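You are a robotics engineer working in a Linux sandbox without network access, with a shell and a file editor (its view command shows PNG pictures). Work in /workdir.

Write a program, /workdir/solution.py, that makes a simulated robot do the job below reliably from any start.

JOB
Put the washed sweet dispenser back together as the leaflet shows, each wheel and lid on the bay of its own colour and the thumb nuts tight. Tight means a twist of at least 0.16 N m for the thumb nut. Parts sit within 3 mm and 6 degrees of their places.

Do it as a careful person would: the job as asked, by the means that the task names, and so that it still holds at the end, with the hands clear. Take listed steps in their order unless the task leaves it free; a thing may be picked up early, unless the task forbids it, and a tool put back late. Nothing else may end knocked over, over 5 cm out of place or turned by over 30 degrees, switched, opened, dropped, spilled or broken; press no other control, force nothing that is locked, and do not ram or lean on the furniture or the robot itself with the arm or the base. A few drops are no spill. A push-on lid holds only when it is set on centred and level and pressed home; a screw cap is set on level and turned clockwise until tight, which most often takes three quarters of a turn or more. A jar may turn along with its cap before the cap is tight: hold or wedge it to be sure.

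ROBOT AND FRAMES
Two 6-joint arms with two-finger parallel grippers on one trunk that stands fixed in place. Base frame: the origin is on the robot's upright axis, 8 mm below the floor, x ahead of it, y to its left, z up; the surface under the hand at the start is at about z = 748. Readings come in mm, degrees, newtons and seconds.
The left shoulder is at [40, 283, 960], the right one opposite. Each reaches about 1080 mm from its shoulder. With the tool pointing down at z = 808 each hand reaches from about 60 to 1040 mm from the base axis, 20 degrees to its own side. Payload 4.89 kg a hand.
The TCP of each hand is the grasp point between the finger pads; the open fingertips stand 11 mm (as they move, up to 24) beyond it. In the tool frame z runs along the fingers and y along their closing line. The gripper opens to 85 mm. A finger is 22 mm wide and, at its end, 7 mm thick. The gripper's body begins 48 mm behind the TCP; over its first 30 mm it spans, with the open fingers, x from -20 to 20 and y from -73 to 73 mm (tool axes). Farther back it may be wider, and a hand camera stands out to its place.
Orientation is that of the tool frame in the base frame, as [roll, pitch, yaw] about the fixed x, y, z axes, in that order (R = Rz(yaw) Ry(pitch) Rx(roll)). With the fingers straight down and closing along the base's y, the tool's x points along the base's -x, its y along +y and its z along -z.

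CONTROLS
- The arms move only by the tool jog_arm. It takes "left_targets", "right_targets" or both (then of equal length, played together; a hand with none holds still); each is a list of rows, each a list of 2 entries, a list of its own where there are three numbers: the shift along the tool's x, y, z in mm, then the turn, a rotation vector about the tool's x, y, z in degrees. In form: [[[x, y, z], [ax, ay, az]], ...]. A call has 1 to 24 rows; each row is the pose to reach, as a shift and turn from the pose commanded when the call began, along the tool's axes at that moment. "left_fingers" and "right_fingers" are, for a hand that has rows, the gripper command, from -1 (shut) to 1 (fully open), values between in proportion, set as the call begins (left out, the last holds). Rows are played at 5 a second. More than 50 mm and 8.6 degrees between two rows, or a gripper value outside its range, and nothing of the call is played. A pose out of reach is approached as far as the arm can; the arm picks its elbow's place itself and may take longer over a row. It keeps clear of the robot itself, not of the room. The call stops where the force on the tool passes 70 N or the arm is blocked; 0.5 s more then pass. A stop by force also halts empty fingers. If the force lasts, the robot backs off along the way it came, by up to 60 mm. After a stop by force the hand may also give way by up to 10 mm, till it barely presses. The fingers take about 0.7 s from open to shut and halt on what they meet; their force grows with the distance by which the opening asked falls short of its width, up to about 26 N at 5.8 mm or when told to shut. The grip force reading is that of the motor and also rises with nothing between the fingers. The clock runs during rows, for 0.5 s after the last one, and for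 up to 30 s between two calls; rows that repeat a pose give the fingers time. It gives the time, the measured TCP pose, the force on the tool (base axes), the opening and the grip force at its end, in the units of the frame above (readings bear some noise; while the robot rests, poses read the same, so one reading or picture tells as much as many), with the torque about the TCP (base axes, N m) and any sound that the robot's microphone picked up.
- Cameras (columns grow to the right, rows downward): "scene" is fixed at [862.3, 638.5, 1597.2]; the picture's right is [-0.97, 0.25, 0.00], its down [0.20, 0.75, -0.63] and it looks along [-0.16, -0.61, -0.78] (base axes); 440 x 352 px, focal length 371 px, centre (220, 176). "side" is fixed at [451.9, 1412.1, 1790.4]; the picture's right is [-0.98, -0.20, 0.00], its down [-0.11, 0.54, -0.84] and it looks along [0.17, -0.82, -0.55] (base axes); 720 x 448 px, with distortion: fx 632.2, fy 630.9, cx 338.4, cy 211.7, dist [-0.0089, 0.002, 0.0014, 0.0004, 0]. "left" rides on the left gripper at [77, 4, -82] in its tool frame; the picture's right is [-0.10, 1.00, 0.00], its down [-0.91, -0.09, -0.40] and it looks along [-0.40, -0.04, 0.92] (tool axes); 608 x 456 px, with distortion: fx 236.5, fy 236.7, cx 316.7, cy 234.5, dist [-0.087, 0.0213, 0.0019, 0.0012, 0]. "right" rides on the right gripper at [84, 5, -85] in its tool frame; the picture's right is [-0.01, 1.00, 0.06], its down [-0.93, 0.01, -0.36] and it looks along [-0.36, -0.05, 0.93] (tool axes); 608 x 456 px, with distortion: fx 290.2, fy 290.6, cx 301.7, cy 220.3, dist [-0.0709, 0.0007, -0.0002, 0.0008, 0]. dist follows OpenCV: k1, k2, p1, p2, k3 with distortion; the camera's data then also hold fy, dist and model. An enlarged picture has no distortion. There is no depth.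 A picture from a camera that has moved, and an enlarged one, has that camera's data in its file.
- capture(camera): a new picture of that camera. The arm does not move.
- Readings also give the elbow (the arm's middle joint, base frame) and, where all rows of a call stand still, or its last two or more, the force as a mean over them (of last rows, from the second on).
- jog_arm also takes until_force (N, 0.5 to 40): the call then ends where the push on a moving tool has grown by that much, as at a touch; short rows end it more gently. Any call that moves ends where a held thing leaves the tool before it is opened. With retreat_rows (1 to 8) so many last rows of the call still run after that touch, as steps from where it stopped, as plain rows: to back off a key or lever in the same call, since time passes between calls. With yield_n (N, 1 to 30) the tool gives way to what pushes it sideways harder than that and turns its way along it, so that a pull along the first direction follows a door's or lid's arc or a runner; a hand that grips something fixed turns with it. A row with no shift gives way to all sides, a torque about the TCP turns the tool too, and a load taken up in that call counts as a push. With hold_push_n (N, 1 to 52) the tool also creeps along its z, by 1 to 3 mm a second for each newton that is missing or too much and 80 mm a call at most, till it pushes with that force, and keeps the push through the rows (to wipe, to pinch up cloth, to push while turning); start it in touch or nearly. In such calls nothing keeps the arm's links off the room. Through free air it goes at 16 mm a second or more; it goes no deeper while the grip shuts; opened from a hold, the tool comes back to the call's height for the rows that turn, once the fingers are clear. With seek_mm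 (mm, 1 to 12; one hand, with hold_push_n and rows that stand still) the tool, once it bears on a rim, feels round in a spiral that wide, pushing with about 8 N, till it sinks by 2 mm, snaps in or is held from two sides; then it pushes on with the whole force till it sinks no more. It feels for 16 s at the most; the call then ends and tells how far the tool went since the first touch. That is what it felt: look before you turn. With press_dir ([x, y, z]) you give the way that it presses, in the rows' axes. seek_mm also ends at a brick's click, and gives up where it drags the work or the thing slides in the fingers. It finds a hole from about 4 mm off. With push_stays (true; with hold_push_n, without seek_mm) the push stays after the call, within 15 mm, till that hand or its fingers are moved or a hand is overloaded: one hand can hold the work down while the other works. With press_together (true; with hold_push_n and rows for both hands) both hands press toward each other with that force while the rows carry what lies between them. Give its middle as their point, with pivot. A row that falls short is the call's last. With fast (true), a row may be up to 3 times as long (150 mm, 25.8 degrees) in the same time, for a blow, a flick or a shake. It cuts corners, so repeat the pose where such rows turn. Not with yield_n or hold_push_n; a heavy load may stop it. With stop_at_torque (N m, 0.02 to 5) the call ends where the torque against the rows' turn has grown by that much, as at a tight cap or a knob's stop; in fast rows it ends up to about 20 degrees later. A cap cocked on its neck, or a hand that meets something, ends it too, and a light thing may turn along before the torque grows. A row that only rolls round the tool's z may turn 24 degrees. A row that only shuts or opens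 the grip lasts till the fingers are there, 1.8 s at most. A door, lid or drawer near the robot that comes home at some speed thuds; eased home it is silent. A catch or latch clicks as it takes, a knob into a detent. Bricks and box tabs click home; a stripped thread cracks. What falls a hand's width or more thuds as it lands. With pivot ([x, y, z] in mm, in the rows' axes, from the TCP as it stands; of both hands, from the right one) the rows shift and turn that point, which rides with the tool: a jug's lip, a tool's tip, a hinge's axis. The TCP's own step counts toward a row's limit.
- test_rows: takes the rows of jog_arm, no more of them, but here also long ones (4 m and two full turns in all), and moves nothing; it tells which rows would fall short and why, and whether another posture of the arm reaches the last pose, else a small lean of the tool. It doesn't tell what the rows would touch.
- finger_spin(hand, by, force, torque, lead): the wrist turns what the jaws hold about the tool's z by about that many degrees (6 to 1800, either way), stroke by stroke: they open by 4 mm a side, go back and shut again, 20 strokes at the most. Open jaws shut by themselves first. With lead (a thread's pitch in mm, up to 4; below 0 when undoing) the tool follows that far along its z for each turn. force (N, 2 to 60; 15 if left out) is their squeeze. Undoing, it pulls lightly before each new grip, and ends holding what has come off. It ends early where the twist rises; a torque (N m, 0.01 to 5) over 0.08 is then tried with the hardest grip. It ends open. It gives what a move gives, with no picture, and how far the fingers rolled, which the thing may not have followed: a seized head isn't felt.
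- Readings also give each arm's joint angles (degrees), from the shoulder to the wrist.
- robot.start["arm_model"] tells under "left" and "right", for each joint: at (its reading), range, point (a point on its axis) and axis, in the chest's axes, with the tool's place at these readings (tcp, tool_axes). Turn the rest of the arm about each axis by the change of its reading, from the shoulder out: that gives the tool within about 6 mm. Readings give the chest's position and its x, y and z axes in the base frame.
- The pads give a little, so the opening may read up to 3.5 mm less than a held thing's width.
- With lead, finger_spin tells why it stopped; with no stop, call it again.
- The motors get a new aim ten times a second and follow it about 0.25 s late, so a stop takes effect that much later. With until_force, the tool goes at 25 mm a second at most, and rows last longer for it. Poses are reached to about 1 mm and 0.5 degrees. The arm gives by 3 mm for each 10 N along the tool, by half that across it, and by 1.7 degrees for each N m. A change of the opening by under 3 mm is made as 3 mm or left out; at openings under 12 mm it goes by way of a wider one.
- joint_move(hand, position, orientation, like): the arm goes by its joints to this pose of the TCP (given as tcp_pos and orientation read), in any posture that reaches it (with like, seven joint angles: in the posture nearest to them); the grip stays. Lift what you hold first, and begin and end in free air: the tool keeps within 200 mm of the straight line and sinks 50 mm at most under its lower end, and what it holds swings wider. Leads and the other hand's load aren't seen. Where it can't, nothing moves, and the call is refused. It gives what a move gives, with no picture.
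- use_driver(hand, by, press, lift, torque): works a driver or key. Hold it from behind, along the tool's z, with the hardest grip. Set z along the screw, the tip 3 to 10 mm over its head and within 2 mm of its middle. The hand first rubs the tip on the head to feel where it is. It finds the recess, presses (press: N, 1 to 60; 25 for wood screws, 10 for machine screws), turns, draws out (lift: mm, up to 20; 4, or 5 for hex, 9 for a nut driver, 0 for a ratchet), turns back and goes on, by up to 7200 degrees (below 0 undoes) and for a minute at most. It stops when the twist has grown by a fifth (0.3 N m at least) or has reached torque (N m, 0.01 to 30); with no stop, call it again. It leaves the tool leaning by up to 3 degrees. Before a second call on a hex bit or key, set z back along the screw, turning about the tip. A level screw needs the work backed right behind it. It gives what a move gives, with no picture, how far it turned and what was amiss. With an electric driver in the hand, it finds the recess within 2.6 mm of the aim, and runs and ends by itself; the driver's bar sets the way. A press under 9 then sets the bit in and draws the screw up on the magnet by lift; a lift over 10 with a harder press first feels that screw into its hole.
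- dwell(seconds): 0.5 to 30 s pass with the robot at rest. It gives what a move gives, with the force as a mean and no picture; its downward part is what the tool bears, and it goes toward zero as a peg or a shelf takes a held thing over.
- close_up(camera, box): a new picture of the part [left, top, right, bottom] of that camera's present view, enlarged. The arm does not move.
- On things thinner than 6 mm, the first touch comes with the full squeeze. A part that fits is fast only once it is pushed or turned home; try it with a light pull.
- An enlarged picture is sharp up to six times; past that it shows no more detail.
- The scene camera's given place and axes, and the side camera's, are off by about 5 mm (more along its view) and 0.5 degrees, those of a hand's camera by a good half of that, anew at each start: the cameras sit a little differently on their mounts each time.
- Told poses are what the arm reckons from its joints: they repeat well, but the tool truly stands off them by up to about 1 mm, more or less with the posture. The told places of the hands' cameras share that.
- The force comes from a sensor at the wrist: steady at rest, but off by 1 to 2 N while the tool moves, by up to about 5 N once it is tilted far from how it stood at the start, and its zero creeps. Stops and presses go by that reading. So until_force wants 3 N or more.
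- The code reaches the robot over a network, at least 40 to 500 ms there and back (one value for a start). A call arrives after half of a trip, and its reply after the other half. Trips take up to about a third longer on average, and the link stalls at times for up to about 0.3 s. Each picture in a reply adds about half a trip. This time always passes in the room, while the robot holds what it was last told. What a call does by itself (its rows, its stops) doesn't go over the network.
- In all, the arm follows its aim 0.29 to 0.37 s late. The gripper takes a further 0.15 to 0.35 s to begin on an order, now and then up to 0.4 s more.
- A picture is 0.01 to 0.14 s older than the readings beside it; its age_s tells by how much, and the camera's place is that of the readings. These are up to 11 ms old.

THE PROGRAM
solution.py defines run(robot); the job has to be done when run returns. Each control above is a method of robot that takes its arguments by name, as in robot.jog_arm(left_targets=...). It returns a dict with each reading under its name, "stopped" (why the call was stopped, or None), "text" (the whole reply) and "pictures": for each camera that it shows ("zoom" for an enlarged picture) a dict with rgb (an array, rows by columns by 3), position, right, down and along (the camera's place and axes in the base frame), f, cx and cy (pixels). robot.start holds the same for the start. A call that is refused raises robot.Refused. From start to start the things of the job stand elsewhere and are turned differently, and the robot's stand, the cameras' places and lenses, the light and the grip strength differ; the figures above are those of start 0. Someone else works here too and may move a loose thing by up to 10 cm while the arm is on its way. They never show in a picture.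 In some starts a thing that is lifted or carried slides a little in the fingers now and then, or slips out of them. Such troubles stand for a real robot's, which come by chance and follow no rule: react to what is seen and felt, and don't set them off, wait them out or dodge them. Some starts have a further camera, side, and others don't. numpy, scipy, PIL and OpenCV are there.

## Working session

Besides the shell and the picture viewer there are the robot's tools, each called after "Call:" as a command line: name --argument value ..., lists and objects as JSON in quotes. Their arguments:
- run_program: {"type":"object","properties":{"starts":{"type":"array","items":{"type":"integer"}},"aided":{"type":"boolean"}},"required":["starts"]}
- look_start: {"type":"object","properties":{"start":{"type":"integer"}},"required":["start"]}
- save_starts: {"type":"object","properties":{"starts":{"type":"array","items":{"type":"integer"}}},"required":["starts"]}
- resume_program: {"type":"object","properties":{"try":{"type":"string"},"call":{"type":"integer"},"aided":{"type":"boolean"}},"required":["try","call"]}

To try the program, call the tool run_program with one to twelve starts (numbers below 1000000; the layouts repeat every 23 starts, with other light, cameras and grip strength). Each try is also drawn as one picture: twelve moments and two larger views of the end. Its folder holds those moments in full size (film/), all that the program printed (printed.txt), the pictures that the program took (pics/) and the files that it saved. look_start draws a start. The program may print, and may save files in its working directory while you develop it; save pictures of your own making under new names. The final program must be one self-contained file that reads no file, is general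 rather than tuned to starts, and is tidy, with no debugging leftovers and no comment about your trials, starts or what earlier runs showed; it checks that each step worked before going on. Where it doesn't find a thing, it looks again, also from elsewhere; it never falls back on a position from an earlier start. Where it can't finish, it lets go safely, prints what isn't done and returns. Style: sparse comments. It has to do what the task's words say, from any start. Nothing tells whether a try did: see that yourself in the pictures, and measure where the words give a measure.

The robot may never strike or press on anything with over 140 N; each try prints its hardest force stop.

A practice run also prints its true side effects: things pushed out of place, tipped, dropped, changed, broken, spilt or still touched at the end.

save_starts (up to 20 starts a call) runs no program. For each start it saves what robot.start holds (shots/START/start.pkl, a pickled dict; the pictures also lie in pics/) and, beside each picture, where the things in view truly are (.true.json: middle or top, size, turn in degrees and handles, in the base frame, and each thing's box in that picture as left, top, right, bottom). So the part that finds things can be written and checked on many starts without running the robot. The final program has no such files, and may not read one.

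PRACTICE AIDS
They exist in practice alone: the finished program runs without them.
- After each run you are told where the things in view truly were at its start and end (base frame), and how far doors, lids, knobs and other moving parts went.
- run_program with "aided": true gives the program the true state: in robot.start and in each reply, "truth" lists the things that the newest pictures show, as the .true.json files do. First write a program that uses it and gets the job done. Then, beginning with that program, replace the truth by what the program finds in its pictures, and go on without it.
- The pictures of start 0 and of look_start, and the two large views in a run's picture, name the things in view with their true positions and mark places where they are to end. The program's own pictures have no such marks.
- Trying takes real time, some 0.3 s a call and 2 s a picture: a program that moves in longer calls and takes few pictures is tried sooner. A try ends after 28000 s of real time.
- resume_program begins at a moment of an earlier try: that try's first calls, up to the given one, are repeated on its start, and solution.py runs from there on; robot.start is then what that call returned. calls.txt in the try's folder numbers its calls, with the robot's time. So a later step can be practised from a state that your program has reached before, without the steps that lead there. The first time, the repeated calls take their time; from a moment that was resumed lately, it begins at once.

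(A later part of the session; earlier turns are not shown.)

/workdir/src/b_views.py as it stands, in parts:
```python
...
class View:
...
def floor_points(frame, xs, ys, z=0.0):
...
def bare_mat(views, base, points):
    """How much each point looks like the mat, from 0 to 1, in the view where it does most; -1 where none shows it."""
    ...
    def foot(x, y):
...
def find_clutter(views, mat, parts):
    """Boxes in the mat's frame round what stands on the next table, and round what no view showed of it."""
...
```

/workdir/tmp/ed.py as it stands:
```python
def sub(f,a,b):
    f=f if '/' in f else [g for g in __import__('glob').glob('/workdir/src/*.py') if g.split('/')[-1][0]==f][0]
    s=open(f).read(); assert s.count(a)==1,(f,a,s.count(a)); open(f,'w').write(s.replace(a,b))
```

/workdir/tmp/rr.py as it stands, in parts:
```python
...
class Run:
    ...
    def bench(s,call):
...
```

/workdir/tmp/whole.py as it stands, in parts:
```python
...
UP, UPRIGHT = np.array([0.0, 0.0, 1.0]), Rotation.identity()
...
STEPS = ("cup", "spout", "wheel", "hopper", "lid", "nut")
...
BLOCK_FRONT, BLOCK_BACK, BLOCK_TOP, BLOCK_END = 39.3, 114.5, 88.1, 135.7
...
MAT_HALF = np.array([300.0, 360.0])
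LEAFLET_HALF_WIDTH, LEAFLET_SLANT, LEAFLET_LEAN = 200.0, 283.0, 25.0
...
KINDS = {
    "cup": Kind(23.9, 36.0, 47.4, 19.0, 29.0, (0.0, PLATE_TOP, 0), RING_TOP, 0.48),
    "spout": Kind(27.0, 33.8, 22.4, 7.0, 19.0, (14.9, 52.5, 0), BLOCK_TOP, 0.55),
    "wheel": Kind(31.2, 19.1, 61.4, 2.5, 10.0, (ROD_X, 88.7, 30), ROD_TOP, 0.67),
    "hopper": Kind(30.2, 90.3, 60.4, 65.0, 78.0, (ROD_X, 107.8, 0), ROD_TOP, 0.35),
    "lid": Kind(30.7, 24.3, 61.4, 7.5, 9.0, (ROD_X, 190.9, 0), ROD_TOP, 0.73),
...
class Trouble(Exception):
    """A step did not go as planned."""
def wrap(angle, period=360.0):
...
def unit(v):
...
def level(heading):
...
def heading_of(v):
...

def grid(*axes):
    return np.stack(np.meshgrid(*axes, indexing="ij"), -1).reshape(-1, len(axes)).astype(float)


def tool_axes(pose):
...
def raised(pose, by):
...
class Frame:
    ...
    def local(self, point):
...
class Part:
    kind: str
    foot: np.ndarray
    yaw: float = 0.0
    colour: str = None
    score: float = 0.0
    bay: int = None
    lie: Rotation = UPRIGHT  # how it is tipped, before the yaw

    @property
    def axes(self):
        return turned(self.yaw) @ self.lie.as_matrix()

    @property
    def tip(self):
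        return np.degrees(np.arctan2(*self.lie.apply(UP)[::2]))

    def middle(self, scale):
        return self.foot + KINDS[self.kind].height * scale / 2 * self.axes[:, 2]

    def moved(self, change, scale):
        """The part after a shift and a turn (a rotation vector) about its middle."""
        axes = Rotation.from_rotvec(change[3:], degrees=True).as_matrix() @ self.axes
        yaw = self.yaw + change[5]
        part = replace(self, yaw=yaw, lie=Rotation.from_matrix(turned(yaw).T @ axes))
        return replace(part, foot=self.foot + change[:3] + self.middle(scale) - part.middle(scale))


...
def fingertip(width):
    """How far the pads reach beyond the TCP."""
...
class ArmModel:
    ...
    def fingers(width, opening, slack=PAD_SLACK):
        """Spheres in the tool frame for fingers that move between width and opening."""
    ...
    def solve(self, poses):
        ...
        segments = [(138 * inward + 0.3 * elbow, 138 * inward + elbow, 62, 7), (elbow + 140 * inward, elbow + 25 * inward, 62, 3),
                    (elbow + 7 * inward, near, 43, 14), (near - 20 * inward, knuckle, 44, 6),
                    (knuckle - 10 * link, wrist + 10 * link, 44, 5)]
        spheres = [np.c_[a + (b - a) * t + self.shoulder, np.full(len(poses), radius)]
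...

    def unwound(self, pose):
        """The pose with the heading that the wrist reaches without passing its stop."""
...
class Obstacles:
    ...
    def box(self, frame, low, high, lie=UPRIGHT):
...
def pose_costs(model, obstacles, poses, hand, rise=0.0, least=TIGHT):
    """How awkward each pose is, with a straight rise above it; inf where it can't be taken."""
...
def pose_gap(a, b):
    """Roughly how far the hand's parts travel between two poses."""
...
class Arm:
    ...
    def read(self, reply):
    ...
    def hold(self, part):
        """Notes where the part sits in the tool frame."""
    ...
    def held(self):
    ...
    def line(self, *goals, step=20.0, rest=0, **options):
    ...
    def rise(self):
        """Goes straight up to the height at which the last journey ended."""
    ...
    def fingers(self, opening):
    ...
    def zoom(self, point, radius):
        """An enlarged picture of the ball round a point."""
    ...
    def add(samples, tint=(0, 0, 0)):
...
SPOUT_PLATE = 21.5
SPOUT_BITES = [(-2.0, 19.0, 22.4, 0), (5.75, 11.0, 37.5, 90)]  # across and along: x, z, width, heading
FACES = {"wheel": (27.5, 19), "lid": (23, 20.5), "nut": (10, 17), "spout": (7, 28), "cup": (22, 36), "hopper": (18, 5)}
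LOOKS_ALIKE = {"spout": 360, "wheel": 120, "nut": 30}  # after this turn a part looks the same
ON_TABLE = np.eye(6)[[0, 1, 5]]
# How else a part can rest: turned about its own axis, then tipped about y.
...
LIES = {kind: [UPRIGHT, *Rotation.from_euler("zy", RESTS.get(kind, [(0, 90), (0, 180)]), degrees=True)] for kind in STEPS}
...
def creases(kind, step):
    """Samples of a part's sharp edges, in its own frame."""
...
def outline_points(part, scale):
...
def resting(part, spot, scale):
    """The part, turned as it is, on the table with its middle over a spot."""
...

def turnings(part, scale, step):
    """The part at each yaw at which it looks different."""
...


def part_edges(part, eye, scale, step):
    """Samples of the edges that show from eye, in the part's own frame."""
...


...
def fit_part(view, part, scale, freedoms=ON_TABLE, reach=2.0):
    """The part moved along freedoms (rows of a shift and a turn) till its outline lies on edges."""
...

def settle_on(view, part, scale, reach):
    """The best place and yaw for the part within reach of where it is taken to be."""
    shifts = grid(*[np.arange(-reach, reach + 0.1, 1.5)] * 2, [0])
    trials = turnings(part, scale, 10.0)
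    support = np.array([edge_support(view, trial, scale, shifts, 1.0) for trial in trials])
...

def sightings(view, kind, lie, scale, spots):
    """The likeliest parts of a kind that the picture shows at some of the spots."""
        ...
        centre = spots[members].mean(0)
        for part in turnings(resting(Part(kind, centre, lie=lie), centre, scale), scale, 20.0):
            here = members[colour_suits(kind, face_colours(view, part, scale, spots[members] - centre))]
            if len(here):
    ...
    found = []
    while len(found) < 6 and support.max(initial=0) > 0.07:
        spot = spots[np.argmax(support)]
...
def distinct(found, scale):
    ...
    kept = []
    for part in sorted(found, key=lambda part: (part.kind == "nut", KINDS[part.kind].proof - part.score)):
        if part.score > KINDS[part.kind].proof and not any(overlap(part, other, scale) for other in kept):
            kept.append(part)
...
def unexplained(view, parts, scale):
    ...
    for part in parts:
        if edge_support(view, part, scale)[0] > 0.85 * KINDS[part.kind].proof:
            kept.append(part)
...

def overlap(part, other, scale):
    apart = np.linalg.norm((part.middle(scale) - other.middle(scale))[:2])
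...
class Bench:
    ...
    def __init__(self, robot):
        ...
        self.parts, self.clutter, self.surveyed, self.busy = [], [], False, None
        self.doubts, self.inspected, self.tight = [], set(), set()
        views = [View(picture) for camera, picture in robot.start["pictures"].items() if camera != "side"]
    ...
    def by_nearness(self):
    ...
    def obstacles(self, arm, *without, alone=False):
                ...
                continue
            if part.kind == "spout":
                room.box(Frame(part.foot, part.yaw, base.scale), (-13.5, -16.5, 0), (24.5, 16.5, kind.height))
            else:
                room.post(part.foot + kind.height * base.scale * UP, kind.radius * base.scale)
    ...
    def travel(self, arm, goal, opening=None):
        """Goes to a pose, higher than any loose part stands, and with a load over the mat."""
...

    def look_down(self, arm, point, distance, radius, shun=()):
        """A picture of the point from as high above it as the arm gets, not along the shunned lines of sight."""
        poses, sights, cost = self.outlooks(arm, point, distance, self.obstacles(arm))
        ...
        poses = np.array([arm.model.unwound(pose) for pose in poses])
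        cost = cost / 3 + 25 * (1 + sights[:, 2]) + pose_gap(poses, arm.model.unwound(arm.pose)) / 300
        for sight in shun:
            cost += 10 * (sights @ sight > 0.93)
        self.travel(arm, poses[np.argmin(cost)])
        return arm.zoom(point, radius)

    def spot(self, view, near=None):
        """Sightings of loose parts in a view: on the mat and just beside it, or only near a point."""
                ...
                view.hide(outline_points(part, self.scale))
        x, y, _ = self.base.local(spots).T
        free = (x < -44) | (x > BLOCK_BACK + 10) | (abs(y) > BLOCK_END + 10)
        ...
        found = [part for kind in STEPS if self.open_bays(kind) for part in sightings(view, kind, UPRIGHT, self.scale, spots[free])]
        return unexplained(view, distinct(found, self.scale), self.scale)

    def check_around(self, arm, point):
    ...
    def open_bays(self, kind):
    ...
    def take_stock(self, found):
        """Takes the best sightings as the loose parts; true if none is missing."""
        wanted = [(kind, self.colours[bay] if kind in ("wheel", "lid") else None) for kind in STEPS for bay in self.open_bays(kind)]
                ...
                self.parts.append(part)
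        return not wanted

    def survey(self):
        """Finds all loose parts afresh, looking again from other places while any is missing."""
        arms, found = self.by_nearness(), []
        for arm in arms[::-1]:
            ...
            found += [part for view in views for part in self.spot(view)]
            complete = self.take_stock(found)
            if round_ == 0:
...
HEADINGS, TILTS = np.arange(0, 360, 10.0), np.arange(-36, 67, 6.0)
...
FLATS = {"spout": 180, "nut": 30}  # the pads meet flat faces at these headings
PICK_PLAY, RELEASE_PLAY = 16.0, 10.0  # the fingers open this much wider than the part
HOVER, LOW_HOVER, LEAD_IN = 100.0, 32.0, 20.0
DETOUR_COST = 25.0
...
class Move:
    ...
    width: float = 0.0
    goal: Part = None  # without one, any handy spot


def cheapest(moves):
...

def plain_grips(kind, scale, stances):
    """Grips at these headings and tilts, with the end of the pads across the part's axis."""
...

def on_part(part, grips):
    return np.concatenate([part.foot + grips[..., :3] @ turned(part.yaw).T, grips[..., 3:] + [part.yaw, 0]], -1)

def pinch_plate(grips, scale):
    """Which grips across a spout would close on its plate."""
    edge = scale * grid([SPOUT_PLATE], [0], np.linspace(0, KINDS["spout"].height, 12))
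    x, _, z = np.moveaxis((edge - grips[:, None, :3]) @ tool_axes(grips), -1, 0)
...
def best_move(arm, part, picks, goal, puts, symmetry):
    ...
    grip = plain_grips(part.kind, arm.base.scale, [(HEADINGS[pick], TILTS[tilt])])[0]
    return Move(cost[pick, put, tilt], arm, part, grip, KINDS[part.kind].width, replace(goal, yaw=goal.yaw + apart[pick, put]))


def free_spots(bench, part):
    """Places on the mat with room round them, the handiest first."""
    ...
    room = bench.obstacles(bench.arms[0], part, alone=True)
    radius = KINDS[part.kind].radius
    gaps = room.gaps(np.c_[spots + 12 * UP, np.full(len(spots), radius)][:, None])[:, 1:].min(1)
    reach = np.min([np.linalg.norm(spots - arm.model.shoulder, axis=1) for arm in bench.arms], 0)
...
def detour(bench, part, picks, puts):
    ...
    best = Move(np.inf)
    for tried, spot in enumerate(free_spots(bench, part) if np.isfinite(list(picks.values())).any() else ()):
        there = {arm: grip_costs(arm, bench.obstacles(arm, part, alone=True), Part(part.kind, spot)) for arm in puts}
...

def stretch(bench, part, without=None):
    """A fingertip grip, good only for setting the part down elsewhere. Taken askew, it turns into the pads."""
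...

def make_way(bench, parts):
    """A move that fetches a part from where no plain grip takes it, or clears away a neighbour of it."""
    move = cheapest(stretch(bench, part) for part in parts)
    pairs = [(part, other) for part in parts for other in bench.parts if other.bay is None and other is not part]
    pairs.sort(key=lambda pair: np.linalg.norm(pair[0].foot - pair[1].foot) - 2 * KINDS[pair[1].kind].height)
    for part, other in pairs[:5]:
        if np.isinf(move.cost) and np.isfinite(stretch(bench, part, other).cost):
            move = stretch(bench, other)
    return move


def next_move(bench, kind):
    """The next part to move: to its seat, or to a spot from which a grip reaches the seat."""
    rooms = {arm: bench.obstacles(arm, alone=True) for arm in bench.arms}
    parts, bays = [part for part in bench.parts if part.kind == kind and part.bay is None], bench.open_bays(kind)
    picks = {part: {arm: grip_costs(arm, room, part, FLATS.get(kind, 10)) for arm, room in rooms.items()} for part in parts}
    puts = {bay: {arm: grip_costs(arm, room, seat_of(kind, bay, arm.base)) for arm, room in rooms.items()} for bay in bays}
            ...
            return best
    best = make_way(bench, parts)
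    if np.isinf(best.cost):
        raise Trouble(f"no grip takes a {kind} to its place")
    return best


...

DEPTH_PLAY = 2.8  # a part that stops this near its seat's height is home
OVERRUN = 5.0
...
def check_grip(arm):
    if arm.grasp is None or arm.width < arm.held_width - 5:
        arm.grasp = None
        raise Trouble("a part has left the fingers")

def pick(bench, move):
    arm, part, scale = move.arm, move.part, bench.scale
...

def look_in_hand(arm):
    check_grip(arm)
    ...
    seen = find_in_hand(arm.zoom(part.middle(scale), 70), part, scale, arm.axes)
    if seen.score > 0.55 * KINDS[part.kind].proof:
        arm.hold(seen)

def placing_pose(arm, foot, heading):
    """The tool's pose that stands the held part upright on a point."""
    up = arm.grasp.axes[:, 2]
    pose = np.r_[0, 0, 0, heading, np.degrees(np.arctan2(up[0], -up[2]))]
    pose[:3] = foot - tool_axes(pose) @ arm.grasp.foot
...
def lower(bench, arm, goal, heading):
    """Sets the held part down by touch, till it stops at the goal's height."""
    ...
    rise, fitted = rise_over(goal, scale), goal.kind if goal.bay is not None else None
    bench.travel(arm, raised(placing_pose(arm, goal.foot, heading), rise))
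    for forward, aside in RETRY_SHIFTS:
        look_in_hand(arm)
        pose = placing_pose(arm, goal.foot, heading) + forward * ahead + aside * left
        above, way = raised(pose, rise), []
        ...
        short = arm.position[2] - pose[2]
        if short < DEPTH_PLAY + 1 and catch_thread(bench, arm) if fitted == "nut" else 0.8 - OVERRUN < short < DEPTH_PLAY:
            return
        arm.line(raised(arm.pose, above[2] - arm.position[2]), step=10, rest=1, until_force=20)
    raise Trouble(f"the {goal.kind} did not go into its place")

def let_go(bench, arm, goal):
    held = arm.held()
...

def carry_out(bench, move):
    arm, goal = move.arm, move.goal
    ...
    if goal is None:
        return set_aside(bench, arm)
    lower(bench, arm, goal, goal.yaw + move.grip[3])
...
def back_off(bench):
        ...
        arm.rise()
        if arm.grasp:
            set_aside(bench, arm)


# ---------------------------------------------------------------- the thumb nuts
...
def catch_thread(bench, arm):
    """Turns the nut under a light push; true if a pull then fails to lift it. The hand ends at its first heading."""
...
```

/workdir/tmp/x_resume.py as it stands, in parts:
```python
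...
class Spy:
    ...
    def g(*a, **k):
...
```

View /workdir/tmp/a.png

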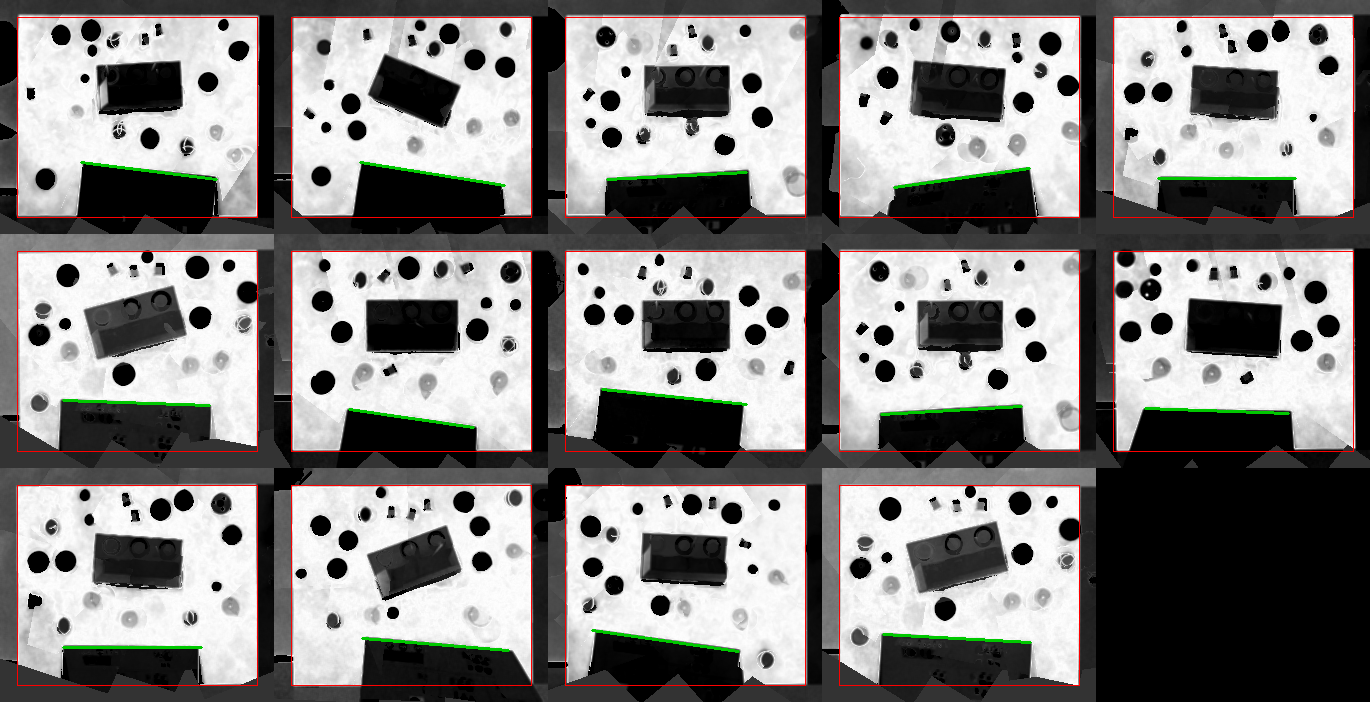

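```bash
cd /workdir/tmp && cat > e1.py <<'E'
from ed import sub
def between(f,a,b):
    import glob
    s=open([g for g in glob.glob('/workdir/src/*.py') if g.split('/')[-1][0]==f][0]).read(); return s[s.index(a):s.index(b)]
sub('a','''    @property
    def tip(self):
        return np.degrees(np.arctan2(*self.lie.apply(UP)[::2]))
''','''    @property
    def fallen(self):
        return self.axes[2, 2] < 0.7
''')
sub('a','''def grid(''','''def tip_of(lie):
    return np.degrees(np.arctan2(*lie.apply(UP)[::2]))


def grid(''')
sub('c','(elbow + 7 * inward, near, 43, 14), (near - 20 * inward, knuckle, 44, 6),','(elbow + 7 * inward, near + 0.06 * (near - elbow), 46, 14), (near - 20 * inward, knuckle, 46, 6),')
sub('c','wrist + 10 * link, 44, 5)','wrist + 10 * link, 46, 5)')
sub('h','''    goal: Part = None  # without one, any handy spot
''','''    opening: float = 0.0
    hover: float = HOVER
    goal: Part = None  # without one, the part goes to any handy spot
    lie: Rotation = UPRIGHT
''')
sub('h',between('h','def plain_grips','def on_part'),'''def pad_drop(tilt):
    """How far a pad's lowest corner lies under the middle of its square end."""
    return 11 * (np.cos(np.radians(tilt)) + abs(np.sin(np.radians(tilt))))


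def grips_at(points, stances, width):
    grips = np.c_[points, stances]
    grips[:, :3] -= (fingertip(width) - 11) * tool_axes(grips)[..., 2]
    return grips


def plain_grips(kind, scale, stances):
    """Grips at these headings and tilts, with the end of the pads across the part's axis."""
    kind = KINDS[kind]
    return grips_at((kind.pad_low * scale + pad_drop(np.array(stances)[:, 1:])) * UP, stances, kind.width * scale)


''')
sub('h','''def pinch_plate(grips, scale):''','''def pinch_plate(grips, scale, lie=UPRIGHT):''')
sub('h','''edge = scale * grid([SPOUT_PLATE], [0], np.linspace(0, KINDS["spout"].height, 12))''','''edge = scale * lie.apply(grid([SPOUT_PLATE], [0], np.linspace(0, KINDS["spout"].height, 12)))''')
sub('h','''    return Move(cost[pick, put, tilt], arm, part, grip, KINDS[part.kind].width, replace(goal, yaw=goal.yaw + apart[pick, put]))''',
'''    width = KINDS[part.kind].width * arm.base.scale
    return Move(cost[pick, put, tilt], arm, part, grip, width, width + PICK_PLAY, goal=replace(goal, yaw=goal.yaw + apart[pick, put]))''')
sub('h','''def free_spots(bench, part):''','''def free_spots(bench, part, radius):''')
sub('h','''    radius = KINDS[part.kind].radius
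    gaps =''','''    gaps =''')
sub('h','''    for tried, spot in enumerate(free_spots(bench, part) if np.isfinite(list(picks.values())).any() else ()):''',
'''    spots = free_spots(bench, part, KINDS[part.kind].radius)
    for tried, spot in enumerate(spots if np.isfinite(list(picks.values())).any() else ()):''')
sub('h',between('h','def stretch','def make_way'),'''def fingertip_grips(part, scale):
    """Sets of grips that are good only for setting the part down elsewhere. Taken askew, it turns into the pads."""
    kind = KINDS[part.kind]
    bites = SPOUT_BITES if part.kind == "spout" else [(0.0, kind.bite, kind.width, 0)]
    stances = grid(np.arange(0, 360, 5.0), np.arange(-54, 55, 3.0), [-5, 0, 5])
    axes = tool_axes(np.c_[np.zeros((len(stances), 3)), stances[:, :2]])
    for x, z, width, facing in bites:
        grips = np.c_[scale * np.array([x, 0, z]) - fingertip(width * scale) * axes[..., 2] - stances[:, 2:] * axes[..., 0], stances[:, :2]]
        askew = abs(wrap(grips[:, 3] - facing, FLATS.get(part.kind, 5)))
        tried = askew <= FLATS.get(part.kind, 0) / 6
        if part.kind == "spout" and not facing:
            tried &= ~pinch_plate(grips, scale)
        strain = (grips[:, 4] / 36) ** 2 + (askew / 10) ** 2 + abs(stances[:, 2]) / 2
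        yield Move(strain[tried], None, part, grips[tried], width * scale, bites[-1][2] * scale + PICK_PLAY, LOW_HOVER)


def better_lie(part):
    """The next lie on a fallen part's way up, about a quarter turn away."""
    near = [lie for lie in LIES[part.kind] if abs(wrap(tip_of(lie) - tip_of(part.lie))) < 100]
    return min(near, key=lambda lie: round(tip_of(lie)) % 360)


def turning_grips(part, lie, scale, askew=0):
    """The set of grips with which a fallen part can be given a lie."""
    kind, across = KINDS[part.kind], abs(part.axes[2, 1]) < 0.5
    x, z, width, _ = SPOUT_BITES[not across] if part.kind == "spout" else (0.0, kind.height / 2, kind.width, 0)
    stances = grid([0, 180], np.arange(-48, 67, 6.0))
    after = stances[:, 1] + wrap(tip_of(lie) - tip_of(part.lie)) * np.where(stances[:, 0], 1, -1)
    points = np.tile(scale * np.array([x, 0, z]), (len(stances), 1))
    for rest, tilt in ((part.lie, stances[:, 1]), (lie, after)):
        up = rest.inv().apply(UP)
        heights = scale * creases(part.kind, 12.0)[0] @ up
        lowest = np.maximum(heights.min() + 2.5 + pad_drop(tilt), heights.max() - 28)
        points += np.maximum(lowest - points @ up, 0)[:, None] * up
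    grips = grips_at(part.lie.apply(points), stances + [askew, 0], width * scale)
    tried = (after > -49) & (after < 67) & ~(part.kind == "spout" and across and pinch_plate(grips, scale, part.lie) | np.False_)
    strain = (stances[:, 1] / 36) ** 2 + (after / 36) ** 2 + (askew / 6) ** 2
    opening = min((width * scale + 0.5 * abs(askew)) / np.cos(np.radians(askew)) + PICK_PLAY, 85)
    return Move(strain[tried], None, part, grips[tried], width * scale, opening, 2 * LOW_HOVER, lie=lie)


def righting_grips(part, scale):
    """Sets of grips that tip a fallen part up or, at a price, only fetch it to a handier spot."""
    overturned = part.kind != "spout" and part.axes[2, 2] < -0.9
    for turn in range(0, 360 if overturned else 1, 30):
        for askew in range(-24, 25, 12) if part.kind in ("cup", "spout", "hopper") and not overturned else [0]:
            for lie, price in ((better_lie(part), 0), (part.lie, DETOUR_COST)):
                grips = turning_grips(replace(part, yaw=part.yaw + turn), lie, scale, askew)
                yield replace(grips, cost=grips.cost + price)


def fetch(bench, part, without=None):
    """The best move that takes a part to a handy spot."""
    moves = []
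    for arm in bench.arms:
        room = bench.obstacles(arm, part, without, alone=True)
        for grips in (righting_grips if part.fallen else fingertip_grips)(part, bench.scale):
            hand = arm.model.hand(grips.width, grips.opening)
            cost = pose_costs(arm.model, room, on_part(grips.part, grips.grip), hand, grips.hover) + grips.cost
            moves += [replace(grips, cost=cost[best], arm=arm, grip=grips.grip[best]) for best in np.argsort(cost)[:1]]
    return cheapest(moves)


''')
sub('h','''    tried = (after > -49) & (after < 67) & ~(part.kind == "spout" and across and pinch_plate(grips, scale, part.lie) | np.False_)
''','''    tried = (after > -49) & (after < 67)
    if part.kind == "spout" and across:
        tried &= ~pinch_plate(grips, scale, part.lie)
''')
sub('h',between('h','def make_way','def next_move'),'''def make_way(bench, parts):
    """A move that fetches a part from where no plain grip takes it, or clears away a neighbour of it."""
    move = cheapest(fetch(bench, part) for part in parts)
    pairs = [(part, other) for part in parts for other in bench.parts if other.bay is None and other is not part]
    pairs.sort(key=lambda pair: np.linalg.norm(pair[0].foot - pair[1].foot) - 2 * KINDS[pair[1].kind].height)
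    for part, other in pairs[:6]:
        if np.isinf(move.cost) and np.isfinite(fetch(bench, part, other).cost):
            move = fetch(bench, other)
    if np.isinf(move.cost):
        raise Trouble(f"no grip takes a {parts[0].kind} to its place")
    return move


''')
sub('h','''    best = make_way(bench, parts)
    if np.isinf(best.cost):
        raise Trouble(f"no grip takes a {kind} to its place")
    return best
''','''    return make_way(bench, parts)
''')
sub('h','''    picks = {part: {arm''','''    if any(part.fallen for part in parts):
        return make_way(bench, [part for part in parts if part.fallen])
    picks = {part: {arm''')
# work
sub('i',between('i','def pick(','def look_in_hand'),'''def squared(part, line, scale):
    """The part once fingers that close along a line have turned its faces into their pads."""
    heading = heading_of(line @ part.axes)
    face = part.axes @ level(heading - wrap(heading, min(FLATS.get(part.kind, 1e-6), 90)))
    return part.moved(np.r_[0, 0, 0, unit(np.cross(face, line)) * np.degrees(np.arccos(min(face @ line, 1)))], scale)


def pick(bench, move):
    arm, part, scale = move.arm, move.part, bench.scale
    grip = on_part(part, move.grip)
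    bench.travel(arm, raised(grip, move.hover), move.opening)
    bench.check_around(arm, part.foot)
    over = outline_points(part, scale)[:, 2].max() + fingertip(move.width) + 12 - grip[2]
    if not arm.line(raised(grip, min(over, move.hover)), step=10, rest=2, until_force=6):
        raise Trouble(f"something is in the way of the {part.kind}")
    seen = settle_on(arm.zoom(part.middle(scale), 85), part, scale, 6.0, [-6, 0, 6] if part.fallen else None)
    turn = wrap(seen.yaw - part.yaw, looks_alike(part))
    if seen.score < 0.8 * proof(part) or abs(turn) > 16:
        raise Trouble(f"the {part.kind} is not where it was")
    part = replace(seen, yaw=part.yaw + turn)
    grip = on_part(part, move.grip)
    if not arm.line(np.r_[grip[:2], arm.position[2], grip[3:]], grip, step=10, rest=2, until_force=6):
        raise Trouble(f"the fingers met something by the {part.kind}")
    for _ in range(3):
        arm.fingers(0)
        if abs(arm.width - move.width) < 3:
            break
        arm.fingers(move.opening)
    else:
        raise Trouble(f"the fingers did not close on the {part.kind}")
    arm.hold(squared(part, arm.axes[:, 1], scale))
    across = outline_points(arm.grasp, scale)[:, 1]
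    arm.grasp.foot[1] -= (across.min() + across.max()) / 2
    bench.parts.remove(min(bench.parts, key=lambda known: np.linalg.norm(known.foot - part.foot)))
    bench.astray = part.kind
    arm.line(raised(grip, 10), raised(grip, move.hover), step=15)
    check_grip(arm)


''')
sub('i','seen.score > 0.55 * KINDS[part.kind].proof','seen.score > 0.55 * proof(part)')
sub('i','''def placing_pose(arm, foot, heading):
    """The tool's pose that stands the held part upright on a point."""
    up = arm.grasp.axes[:, 2]
''','''def placing_pose(arm, foot, heading, lie=UPRIGHT):
    """The tool's pose that brings the held part's foot to a point."""
    up = arm.grasp.axes @ lie.inv().apply(UP)
''')
sub('i','raised(placing_pose(arm, goal.foot, heading), rise))','raised(placing_pose(arm, goal.foot, heading, goal.lie), rise))')
sub('i','pose = placing_pose(arm, goal.foot, heading) + forward','pose = placing_pose(arm, goal.foot, heading, goal.lie) + forward')
sub('i','''        if short < DEPTH_PLAY + 1 and catch_thread(bench, arm) if fitted == "nut" else 0.8 - OVERRUN < short < DEPTH_PLAY:
            return
''','''        if 0.8 - OVERRUN < short < DEPTH_PLAY.get(fitted, 2.8) and (fitted != "nut" or catch_thread(bench, arm)):
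            return
''')
sub('i','DEPTH_PLAY = 2.8  # a part that stops this near its seat\'s height is home','DEPTH_PLAY = {"nut": 3.8, None: 6.0}  # a part that stops this near its goal\'s height is down')
sub('i',between('i','def let_go(','def carry_out'),'''def laid(arm, goal, axes):
    """The goal with the held part's colour, and with its yaw at these axes of the tool."""
    yaw = heading_of(axes @ arm.grasp.axes @ goal.lie.inv().apply([1, 0, 0]))
    return replace(goal, yaw=yaw, colour=arm.grasp.colour)


def let_go(bench, arm, goal):
    bench.parts.append(laid(arm, goal, arm.axes))
    arm.grasp = bench.astray = None
    arm.fingers(arm.held_width + RELEASE_PLAY)
    arm.rise()


def set_aside(bench, arm, lie):
    """Sets the held part on a handy spot of the mat, turned so that a fallen one can be tipped further."""
    look_in_hand(arm)
    kind, scale, room = arm.grasp.kind, bench.scale, bench.obstacles(arm)
    hand, here = arm.model.hand(arm.width, arm.width + PICK_PLAY), arm.model.unwound(arm.pose)
    model = Part(kind, np.zeros(3), lie=lie)
    models = [laid(arm, model, tool_axes(placing_pose(arm, model.foot, heading, lie))) for heading in HEADINGS]
    radius = np.linalg.norm((outline_points(model, scale) - model.middle(scale))[:, :2], axis=1).max()
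    options = []
    for rank, spot in enumerate(free_spots(bench, None, radius)):
        goals = [resting(model, spot, scale) for model in models]
        poses = np.array([arm.model.unwound(placing_pose(arm, goal.foot, heading, lie)) for goal, heading in zip(goals, HEADINGS)])
        cost = pose_costs(arm.model, room, poses, hand, HOVER) + pose_gap(poses, here) / 200 + rank / 2
        if model.fallen:
            onward = turning_grips(model, better_lie(model), scale)
            poses = np.concatenate([on_part(goal, onward.grip) for goal in goals])
            cost += pose_costs(arm.model, room, poses, hand, onward.hover).reshape(len(goals), -1).min(1)
        options.append((cost.min(), rank, goals[np.argmin(cost)], HEADINGS[np.argmin(cost)]))
    for cost, _, goal, heading in sorted(options)[:4]:
        check_grip(arm)
        if np.isfinite(cost):
            with suppress(Trouble):
                lower(bench, arm, goal, heading)
                return let_go(bench, arm, goal)
    raise Trouble("there is no room to set a part down")


''')
sub('i','return set_aside(bench, arm)','return set_aside(bench, arm, move.lie)')
sub('i','''        if arm.grasp:
            set_aside(bench, arm)
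''','''        if arm.grasp:
            up = UP @ arm.held().axes
            set_aside(bench, arm, max(LIES[arm.grasp.kind], key=lambda lie: lie.apply(up)[2]))
''')
# parts
sub('f',between('f','def turnings','def part_edges'),'''def looks_alike(part):
    """The turn after which a part looks the same."""
    return 360 if abs(part.axes[2, 2]) < 0.5 else {"spout": 360, "wheel": 120, "nut": 30}.get(part.kind, 1e-6)


def proof(part):
    return KINDS[part.kind].proof * (0.7 if part.fallen else 1)


def spun(part, turn, scale):
    return part.moved(np.r_[0, 0, 0, 0, 0, turn], scale)


''')
sub('f','''LOOKS_ALIKE = {"spout": 360, "wheel": 120, "nut": 30}  # after this turn a part looks the same
''','')
sub('f','def settle_on(view, part, scale, reach):','def settle_on(view, part, scale, reach, turns=None):')
sub('f','trials = turnings(part, scale, 10.0)','trials = [spun(part, turn, scale) for turn in turns or np.arange(0, looks_alike(part), 5 if part.fallen else 10)]')
sub('f','''        for part in turnings(resting(Part(kind, centre, lie=lie), centre, scale), scale, 20.0):
''','''        model = resting(Part(kind, centre, lie=lie), centre, scale)
        for turn in np.arange(0, looks_alike(model), 8 if model.fallen else 20):
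            part = spun(model, turn, scale)
''')
sub('f','''KINDS[part.kind].proof - part.score)):
        if part.score > KINDS[part.kind].proof and''','''proof(part) - part.score)):
        if part.score > proof(part) and''')
sub('f','> 0.85 * KINDS[part.kind].proof:','> 0.85 * proof(part):')
# bench
sub('g','''            if part.kind == "spout":
                room.box(Frame(part.foot, part.yaw, base.scale), (-13.5, -16.5, 0), (24.5, 16.5, kind.height))
''','''            if part.kind == "spout" or part.fallen:
                corners = part.lie.apply(creases(part.kind, 12.0)[0])
                room.box(Frame(part.foot, part.yaw, base.scale), corners.min(0), corners.max(0))
''')
sub('g','''radius, shun=()):
        """A picture of the point from as high above it as the arm gets, not along the shunned lines of sight."""''','''radius, sight=-UP):
        """A picture of the point, as nearly along a line of sight as the arm gets."""''')
sub('g','25 * (1 + sights[:, 2])','25 * (1 - sights @ unit(sight))')
sub('g','''        for sight in shun:
            cost += 10 * (sights @ sight > 0.93)
''','')
sub('g','self.doubts, self.inspected, self.tight = [], set(), set()','self.doubts, self.inspected, self.tight, self.astray = [], set(), set(), None')
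E
python3 e1.py && cat >> ed.py <<'E'
def between(f,a,b):
    import glob
    s=open([g for g in glob.glob('/workdir/src/*.py') if g.split('/')[-1][0]==f][0]).read(); return s[s.index(a):s.index(b,s.index(a)) if b else None]
E
cat t_plan.py
```

```text
from fake import *
import whole
cal=pickle.load(open('tmp/cal.pkl','rb')); rooms=pickle.load(open('tmp/rooms2.pkl','rb')); D=pickle.load(open('tmp/det.pkl','rb'))
def setup(s):
    r=Fake(s); b=Bench(r); T=truth(s); tz=np.mean([p.foot[2] for p in T]); hs=np.mean([p.score for p in T if p.kind=='hopper'])/90
    if s in rooms:
        b.base,b.mat,b.leaflet=[Frame(*f) for f in rooms[s]]; L=runlog(s); side,sv=L['survey']; V=[View(p,cal[s,side][1],h) for p,h in sv]
        T=[t for t in T if t.kind!='nut']+[p for p in distinct([Part(*f[1:]) for f in D[s]],b.scale) if p.kind=='nut'][:3]
        b.clutter=find_clutter(V,b.mat,T)
    else:
        o=r.start['pictures']['scene']['position']; d=b.base.origin+15*UP-o
        b.base=Frame(o+d*(tz+15-o[2])/d[2]-15*UP,b.base.yaw,hs); b.clutter=[((-300,370,0),(-30,1500,70)),((-30,400,0),(300,1500,70))]
        b.mat.origin[2]=b.leaflet.origin[2]=tz
    for p in T: p.foot[2]=b.table
    for a in b.arms: a.base=b.base
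    b.parts=T; b.surveyed=True
    for k in ('wheel','lid'):
        for p,c in zip([p for p in T if p.kind==k],COLOURS):
            m=[f[4] for f in D.get(s,[]) if f[1]==k and np.linalg.norm(f[2]-p.foot)<5]; p.colour=m[0] if m else c
    return r,b
def stub():
    whole.settle_on=lambda v,p,*a: replace(p,score=1); whole.look_in_hand=lambda a: None; Bench.check_around=lambda *a: None; Arm.zoom=lambda *a: None
    whole.sink=lambda arm,*way: arm.line(raised(way[-1],5)); whole.catch_thread=lambda *a: True; whole.tighten=lambda *a: True
if __name__=='__main__':
  stub()
  for s in map(int,sys.argv[1:] or range(20)):
    r,b=setup(s); t=time.time(); out=[]
    for k in STEPS:
        for n in range(9):
            bays=b.open_bays(k)
            if not bays or not any(p.kind==k and p.bay is None for p in b.parts): break
            try: m=next_move(b,k)
            except Trouble as e: out.append('FAIL-'+k); break
            out.append(f"{m.part.kind[0]}{'!'+str(m.grip[3]) if m.goal is None else '*' if m.goal.bay is None else m.goal.bay}{m.arm.side[0].upper()}{m.grip[4]:.0f}:{m.cost:.0f}")
            r.hold=m.width*b.scale; t0=time.time()
            try: carry_out(b,m)
            except Trouble as e: out.append('FAIL:'+str(e)); back_off(b)
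            if time.time()-t0>4: out.append(f'({time.time()-t0:.0f}s)')
    print(s,round(time.time()-t),' '.join(out),flush=True)
```

```bash
cd /workdir/tmp && cat > e1.py <<'E'
from ed import *
sub('h','abs(part.axes[2, 1]) < 0.5','part.lie.as_matrix()[1, 1] > 0.5')
sub('g',between('g','        x, y, _ = self.base.local(spots).T','        return unexplained'),'''        spots = spots[self.in_the_open(spots)]
        found = [part for kind in STEPS if self.open_bays(kind) for part in sightings(view, kind, UPRIGHT, self.scale, spots)]
''')
sub('g','''    def spot(self''','''    def in_the_open(self, points):
        x, y, _ = np.moveaxis(self.base.local(points), -1, 0)
        free = (x < -44) | (x > BLOCK_BACK + 10) | (abs(y) > BLOCK_END + 10)
        x, y, _ = np.moveaxis(self.leaflet.local(points), -1, 0)
        return free & ((x < -10) | (abs(y) > LEAFLET_HALF_WIDTH + 10))

    def patches(self, views, known):
        """The middles of the patches of mat that something else than the known parts covers, the largest first."""
        points = floor_points(self.mat, *(np.arange(12 - half, half - 11, 3.0) for half in MAT_HALF), 10.0)
        covered = (abs(bare_mat(views, self.base, points)) < 0.75) & self.in_the_open(points)
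        for part in known:
            covered &= np.linalg.norm(points - part.foot, axis=-1) > KINDS[part.kind].radius + 8
        count, labels = cv2.connectedComponents(cv2.morphologyEx(np.uint8(covered), cv2.MORPH_OPEN, np.ones((3, 3), np.uint8)))
        patches = sorted((points[labels == label] for label in range(1, count)), key=len, reverse=True)
        return [patch.mean(0) - 10 * UP for patch in patches if 14 < len(patch) < 1200]

    def examine(self, arm, spot, kinds):
        """What part is at a spot and how it lies, judged from above and from both its ends."""
        view = self.look_down(arm, spot + 20 * UP, 280, 95)
        spots = spot + grid(*[np.arange(-24, 25, 3.0)] * 2, [0])
        found = [part for kind in kinds for lie in LIES[kind] if view for part in sightings(view, kind, lie, self.scale, spots, 1)]
        if not found:
            return []
        best = max(found, key=lambda part: part.score - proof(part))
        found += [spun(part, 180, self.scale) for part in found if looks_alike(part) == 360]
        views = [view] + [self.look_down(arm, best.middle(self.scale), 240, 70, end * level(best.yaw) - UP) for end in (-1, 1)]
        for part in found:
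            part.score = np.mean([fit_part(view, part, self.scale).score for view in views if view])
        return [max(found, key=lambda part: part.score - KINDS[part.kind].proof)]

    def spot(self''')
sub('g','''true if none is missing."""''','''gives the kinds of those that are missing."""''')
sub('g','        return not wanted\n','        return {kind for kind, _ in wanted}\n')
sub('g',between('g','            complete = self.take_stock',None),'''            missing = self.take_stock(found)
            if round_ == 0:
                self.clutter, self.surveyed = find_clutter(views, self.mat, self.parts), True
            if self.astray or missing and round_:
                kinds = missing | self.astray
                trusted = [part for part in self.parts if part.kind not in kinds or any(same(part, known) for known in before)]
                spots = [part.foot for part in self.parts if part not in trusted] + self.patches(views, self.parts)[:8 * bool(missing)]
                checked = [part for spot in spots for part in self.examine(arm, spot, kinds)]
                found = checked + [part for part in found if not any(overlap(part, other, self.scale) for other in checked)]
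                missing = self.take_stock(found)
                before = list(self.parts)
            if not missing:
                return


''')
sub('g','arms, found = self.by_nearness(), []','arms, found, before = self.by_nearness(), [], list(self.parts)')
sub('g','[], set(), set(), None','[], set(), set(), set()')
sub('i','    bench.astray = part.kind\n','    bench.astray.add(part.kind)\n')
sub('i','arm.grasp = bench.astray = None','arm.grasp = None')
sub('f','def sightings(view, kind, lie, scale, spots):','def sightings(view, kind, lie, scale, spots, count=6):')
sub('f','len(found) < 6','len(found) < count')
sub('f','def overlap(','''def same(part, other):
    return part.kind == other.kind and part.fallen == other.fallen and np.linalg.norm(part.foot - other.foot) < 6


def overlap(''')
E
python3 e1.py; cd /workdir; sed -i 's/r.hold=m.width\*b.scale/r.hold=m.width/' tmp/t_plan.py; (python3 tmp/t_plan.py 0 1 2 3 4 5 6 7 8 9 > tmp/p1.txt 2>&1 & python3 tmp/t_plan.py 10 11 12 13 14 15 16 17 18 19 > tmp/p2.txt 2>&1; wait); cat tmp/p1.txt tmp/p2.txt
```

```text
0 29 c2R-6:1 c1L-6:1 c0L-6:1 s1L-12:6 s2L-12:7 s!350.0R6:7 s0R-12:7 w1R54:13 w2L54:15 w0R54:21 (10s) h2R-12:1 h1L24:2 h0L42:3 l0L-6:2 l1R-6:2 l2R-6:2 n1R-18:26 n0L-18:26
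1 18 c1L-6:1 c0R-6:1 c2R-12:1 s2R-12:6 s0R-12:6 s!85.0R12:2 s*R6:8 s1L-12:7 w2L54:10 w*R6:15 w0L54:11 w*R24:16 w1L54:11 h0R6:1 h1R-6:1 h2R30:4 l0R-6:2 l1R-6:2 l2R6:2 n2R0:6 n0R0:6 n1R0:6
2 13 c1L-6:1 c0L-6:1 c2L-6:1 s0L-12:6 s1L-12:8 s2L-12:8 w0L54:10 w2R60:13 w1L54:16 h1L18:1 h0R12:1 h2R-18:2 l2R-6:2 l0R-12:2 l1L-18:3 n2L0:6 n1L0:6 n0L0:6
3 11 c1R-6:1 c0R-6:1 c2R-6:1 s2R-12:6 s1R-12:6 s0R-12:7 w2R54:13 w0R54:14 w1R54:12 h2R6:1 h0R6:1 h1R-12:1 l2R-6:2 l1R6:2 l0R-6:2 n2R0:6 n1R0:9 n0R0:11
4 18 c1R-6:1 c2R-6:1 c0L-6:1 s2L-12:7 s1L-12:7 s0L-12:7 w0L30:8 w2L30:9 (6s) w1L30:12 h1R-12:1 h0L24:2 h2R48:10 l1R-6:3 l0R-18:3 l2L24:3 n2R0:8 n1R0:10 n0L-18:26
5 20 c1R-6:1 c0R-6:1 h!135.0R-12:0 c!10.0R-48:16 c2R-6:1 s2R-12:7 s0R-12:8 s*L-12:9 s1L-12:8 w2R30:8 w1R30:9 w*R-12:14 w0R30:12 h1R0:1 h2R0:1 h0L36:3 l2L6:3 l0L-6:3 l1L-6:3 n2L0:6 n1L0:6 n*L-12:12 n0R0:6
6 9 c2R-6:1 c0R-6:1 c1R-6:2 s2R-12:6 s1R-12:6 s0R-12:6 w2R54:10 w0L54:12 w1R54:24 h1R-6:1 h0L24:2 h2R24:2 l2R-6:2 l0R6:2 l1L36:4 n0R0:6
7 12 c1R-6:1 c0R-6:1 c2R-6:1 s0R-12:7 s1R-12:7 s2R-6:9 w2R54:15 w1R54:18 w*R18:15 w0R54:16 h0R-12:1 h1R-12:1 h2R12:1 l2R6:2 l1R6:2 l0R24:3 n1R0:6 n2R0:6 n0R0:6
8 10 c0R-12:1 c2R-12:1 c1R-12:1 s1R-12:7 s2L-12:8 s0L-12:11 w1R30:8 w0R30:8 w2R30:8 h2R6:1 h1L24:2 h0L42:4 l1L-18:3 l0R-12:3 l2L24:3 n1R0:8
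9 14 c0L-6:1 c1R-6:1 c2R-6:1 s2R-12:6 s0R-18:7 s1R-12:8 w2R54:11 w*L48:21 w0L54:12 w*L12:16 w1R54:12 h0L-6:1 h1L-6:1 h2R30:2 l1L-6:2 l2R-18:3 l0L18:4 n1L0:6 n0L0:6 n2L0:15
10 14 c2L-6:1 c1R-6:1 c0R-6:3 s2R-12:9 s1R-12:10 s0R-12:7 w0L30:10 w1L30:12 w*R12:14 w2L30:10 h2L0:1 h1R-12:1 h0R24:2 l1R-6:3 l0R-6:3 l2R6:3 n1R0:6 n2R0:6 n0L0:6
11 11 c1R-12:1 c2L-12:1 c0L-12:1 s1L-12:8 s0L-12:8 s2R-12:19 w0L30:8 w2R30:9 w1L30:12 h1L0:1 h0L0:1 h2L12:1 l0L-6:3 l1L6:4 l2R48:8 n0L0:7 n1L0:7 n*R-12:12 n2L0:7
12 13 c0L-6:1 c1L-6:1 c2L-12:2 s1L-12:6 s0L-12:6 s2R-6:12 w2L54:13 w*L12:15 w0L54:12 w*L12:16 w1L54:12 h2L6:1 h0L-6:1 h1L-12:1 l1L6:2 l2L6:2 l0L6:2 n0L0:6
13 13 c2L-6:1 c0L-6:1 c1R-6:3 s2R-12:7 s1R-12:7 s0R-12:8 w2R30:8 w0R30:8 w1R30:11 h1R0:1 h0L36:4 h2R48:9 l1R6:2 l0R-6:3 l2L36:4 n2L0:6 n1R0:6 n0R0:6
14 21 c0R-6:1 c2R-6:1 c1R-6:1 s1R-12:7 s0R-12:6 s!165.0L27:8 (6s) s2L-12:7 w2R60:12 w1R54:13 (7s) w0R54:15 h2R-12:1 h0L-12:1 h1R-18:2 l0L-6:2 l2R-6:2 l1R-12:2 n0L0:6
15 12 c2L-6:1 c0L-12:1 c1L-6:1 s1L-12:7 s2L-12:7 s*L12:9 s0L-12:8 w0R30:9 w1L54:10 w*L36:15 w2R30:9 h0L0:1 h2L0:1 h1L0:1 l2L6:2 l0L-6:3 l1L12:3 n1R0:6
16 10 c2L-6:1 c1L-6:1 c0R-12:1 s1R-12:6 s0R-12:8 s2R-12:6 w0L54:11 w1L54:13 w*R12:15 w2L54:11 h0R-6:1 h2R-6:1 h1R6:1 l2R6:2 l1R6:2 l0R6:2 n0R0:6
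17 12 c1L-6:1 c0L-6:1 c2L-6:1 s2L-12:6 s1L-12:6 s0L-12:14 w2R30:10 w0R30:11 w1L54:17 h1L6:1 h2L-6:1 h0L42:4 l2L6:2 l1L6:2 l0L-6:2 n2L0:6 n1L0:6 n0L0:7
18 13 c1R-12:1 c0R-12:1 c2R-12:2 s1R-18:8 s2R-12:8 s0L-12:9 w2L30:8 w1L30:10 w0L42:11 (5s) h0L0:1 h1L-6:1 h2R30:2 l2R-12:3 l1R-18:3 l0R24:3 n0L0:7
19 12 c1L-12:1 c0L-12:1 c2L-6:1 s0L-12:7 s2L-12:8 s1L-12:8 w0L30:8 w2L30:8 w*R-18:14 w1R30:9 h0R0:1 h1L-12:1 h2L36:4 l0L-6:3 l2R12:3 l1R6:3 n0R0:7
```

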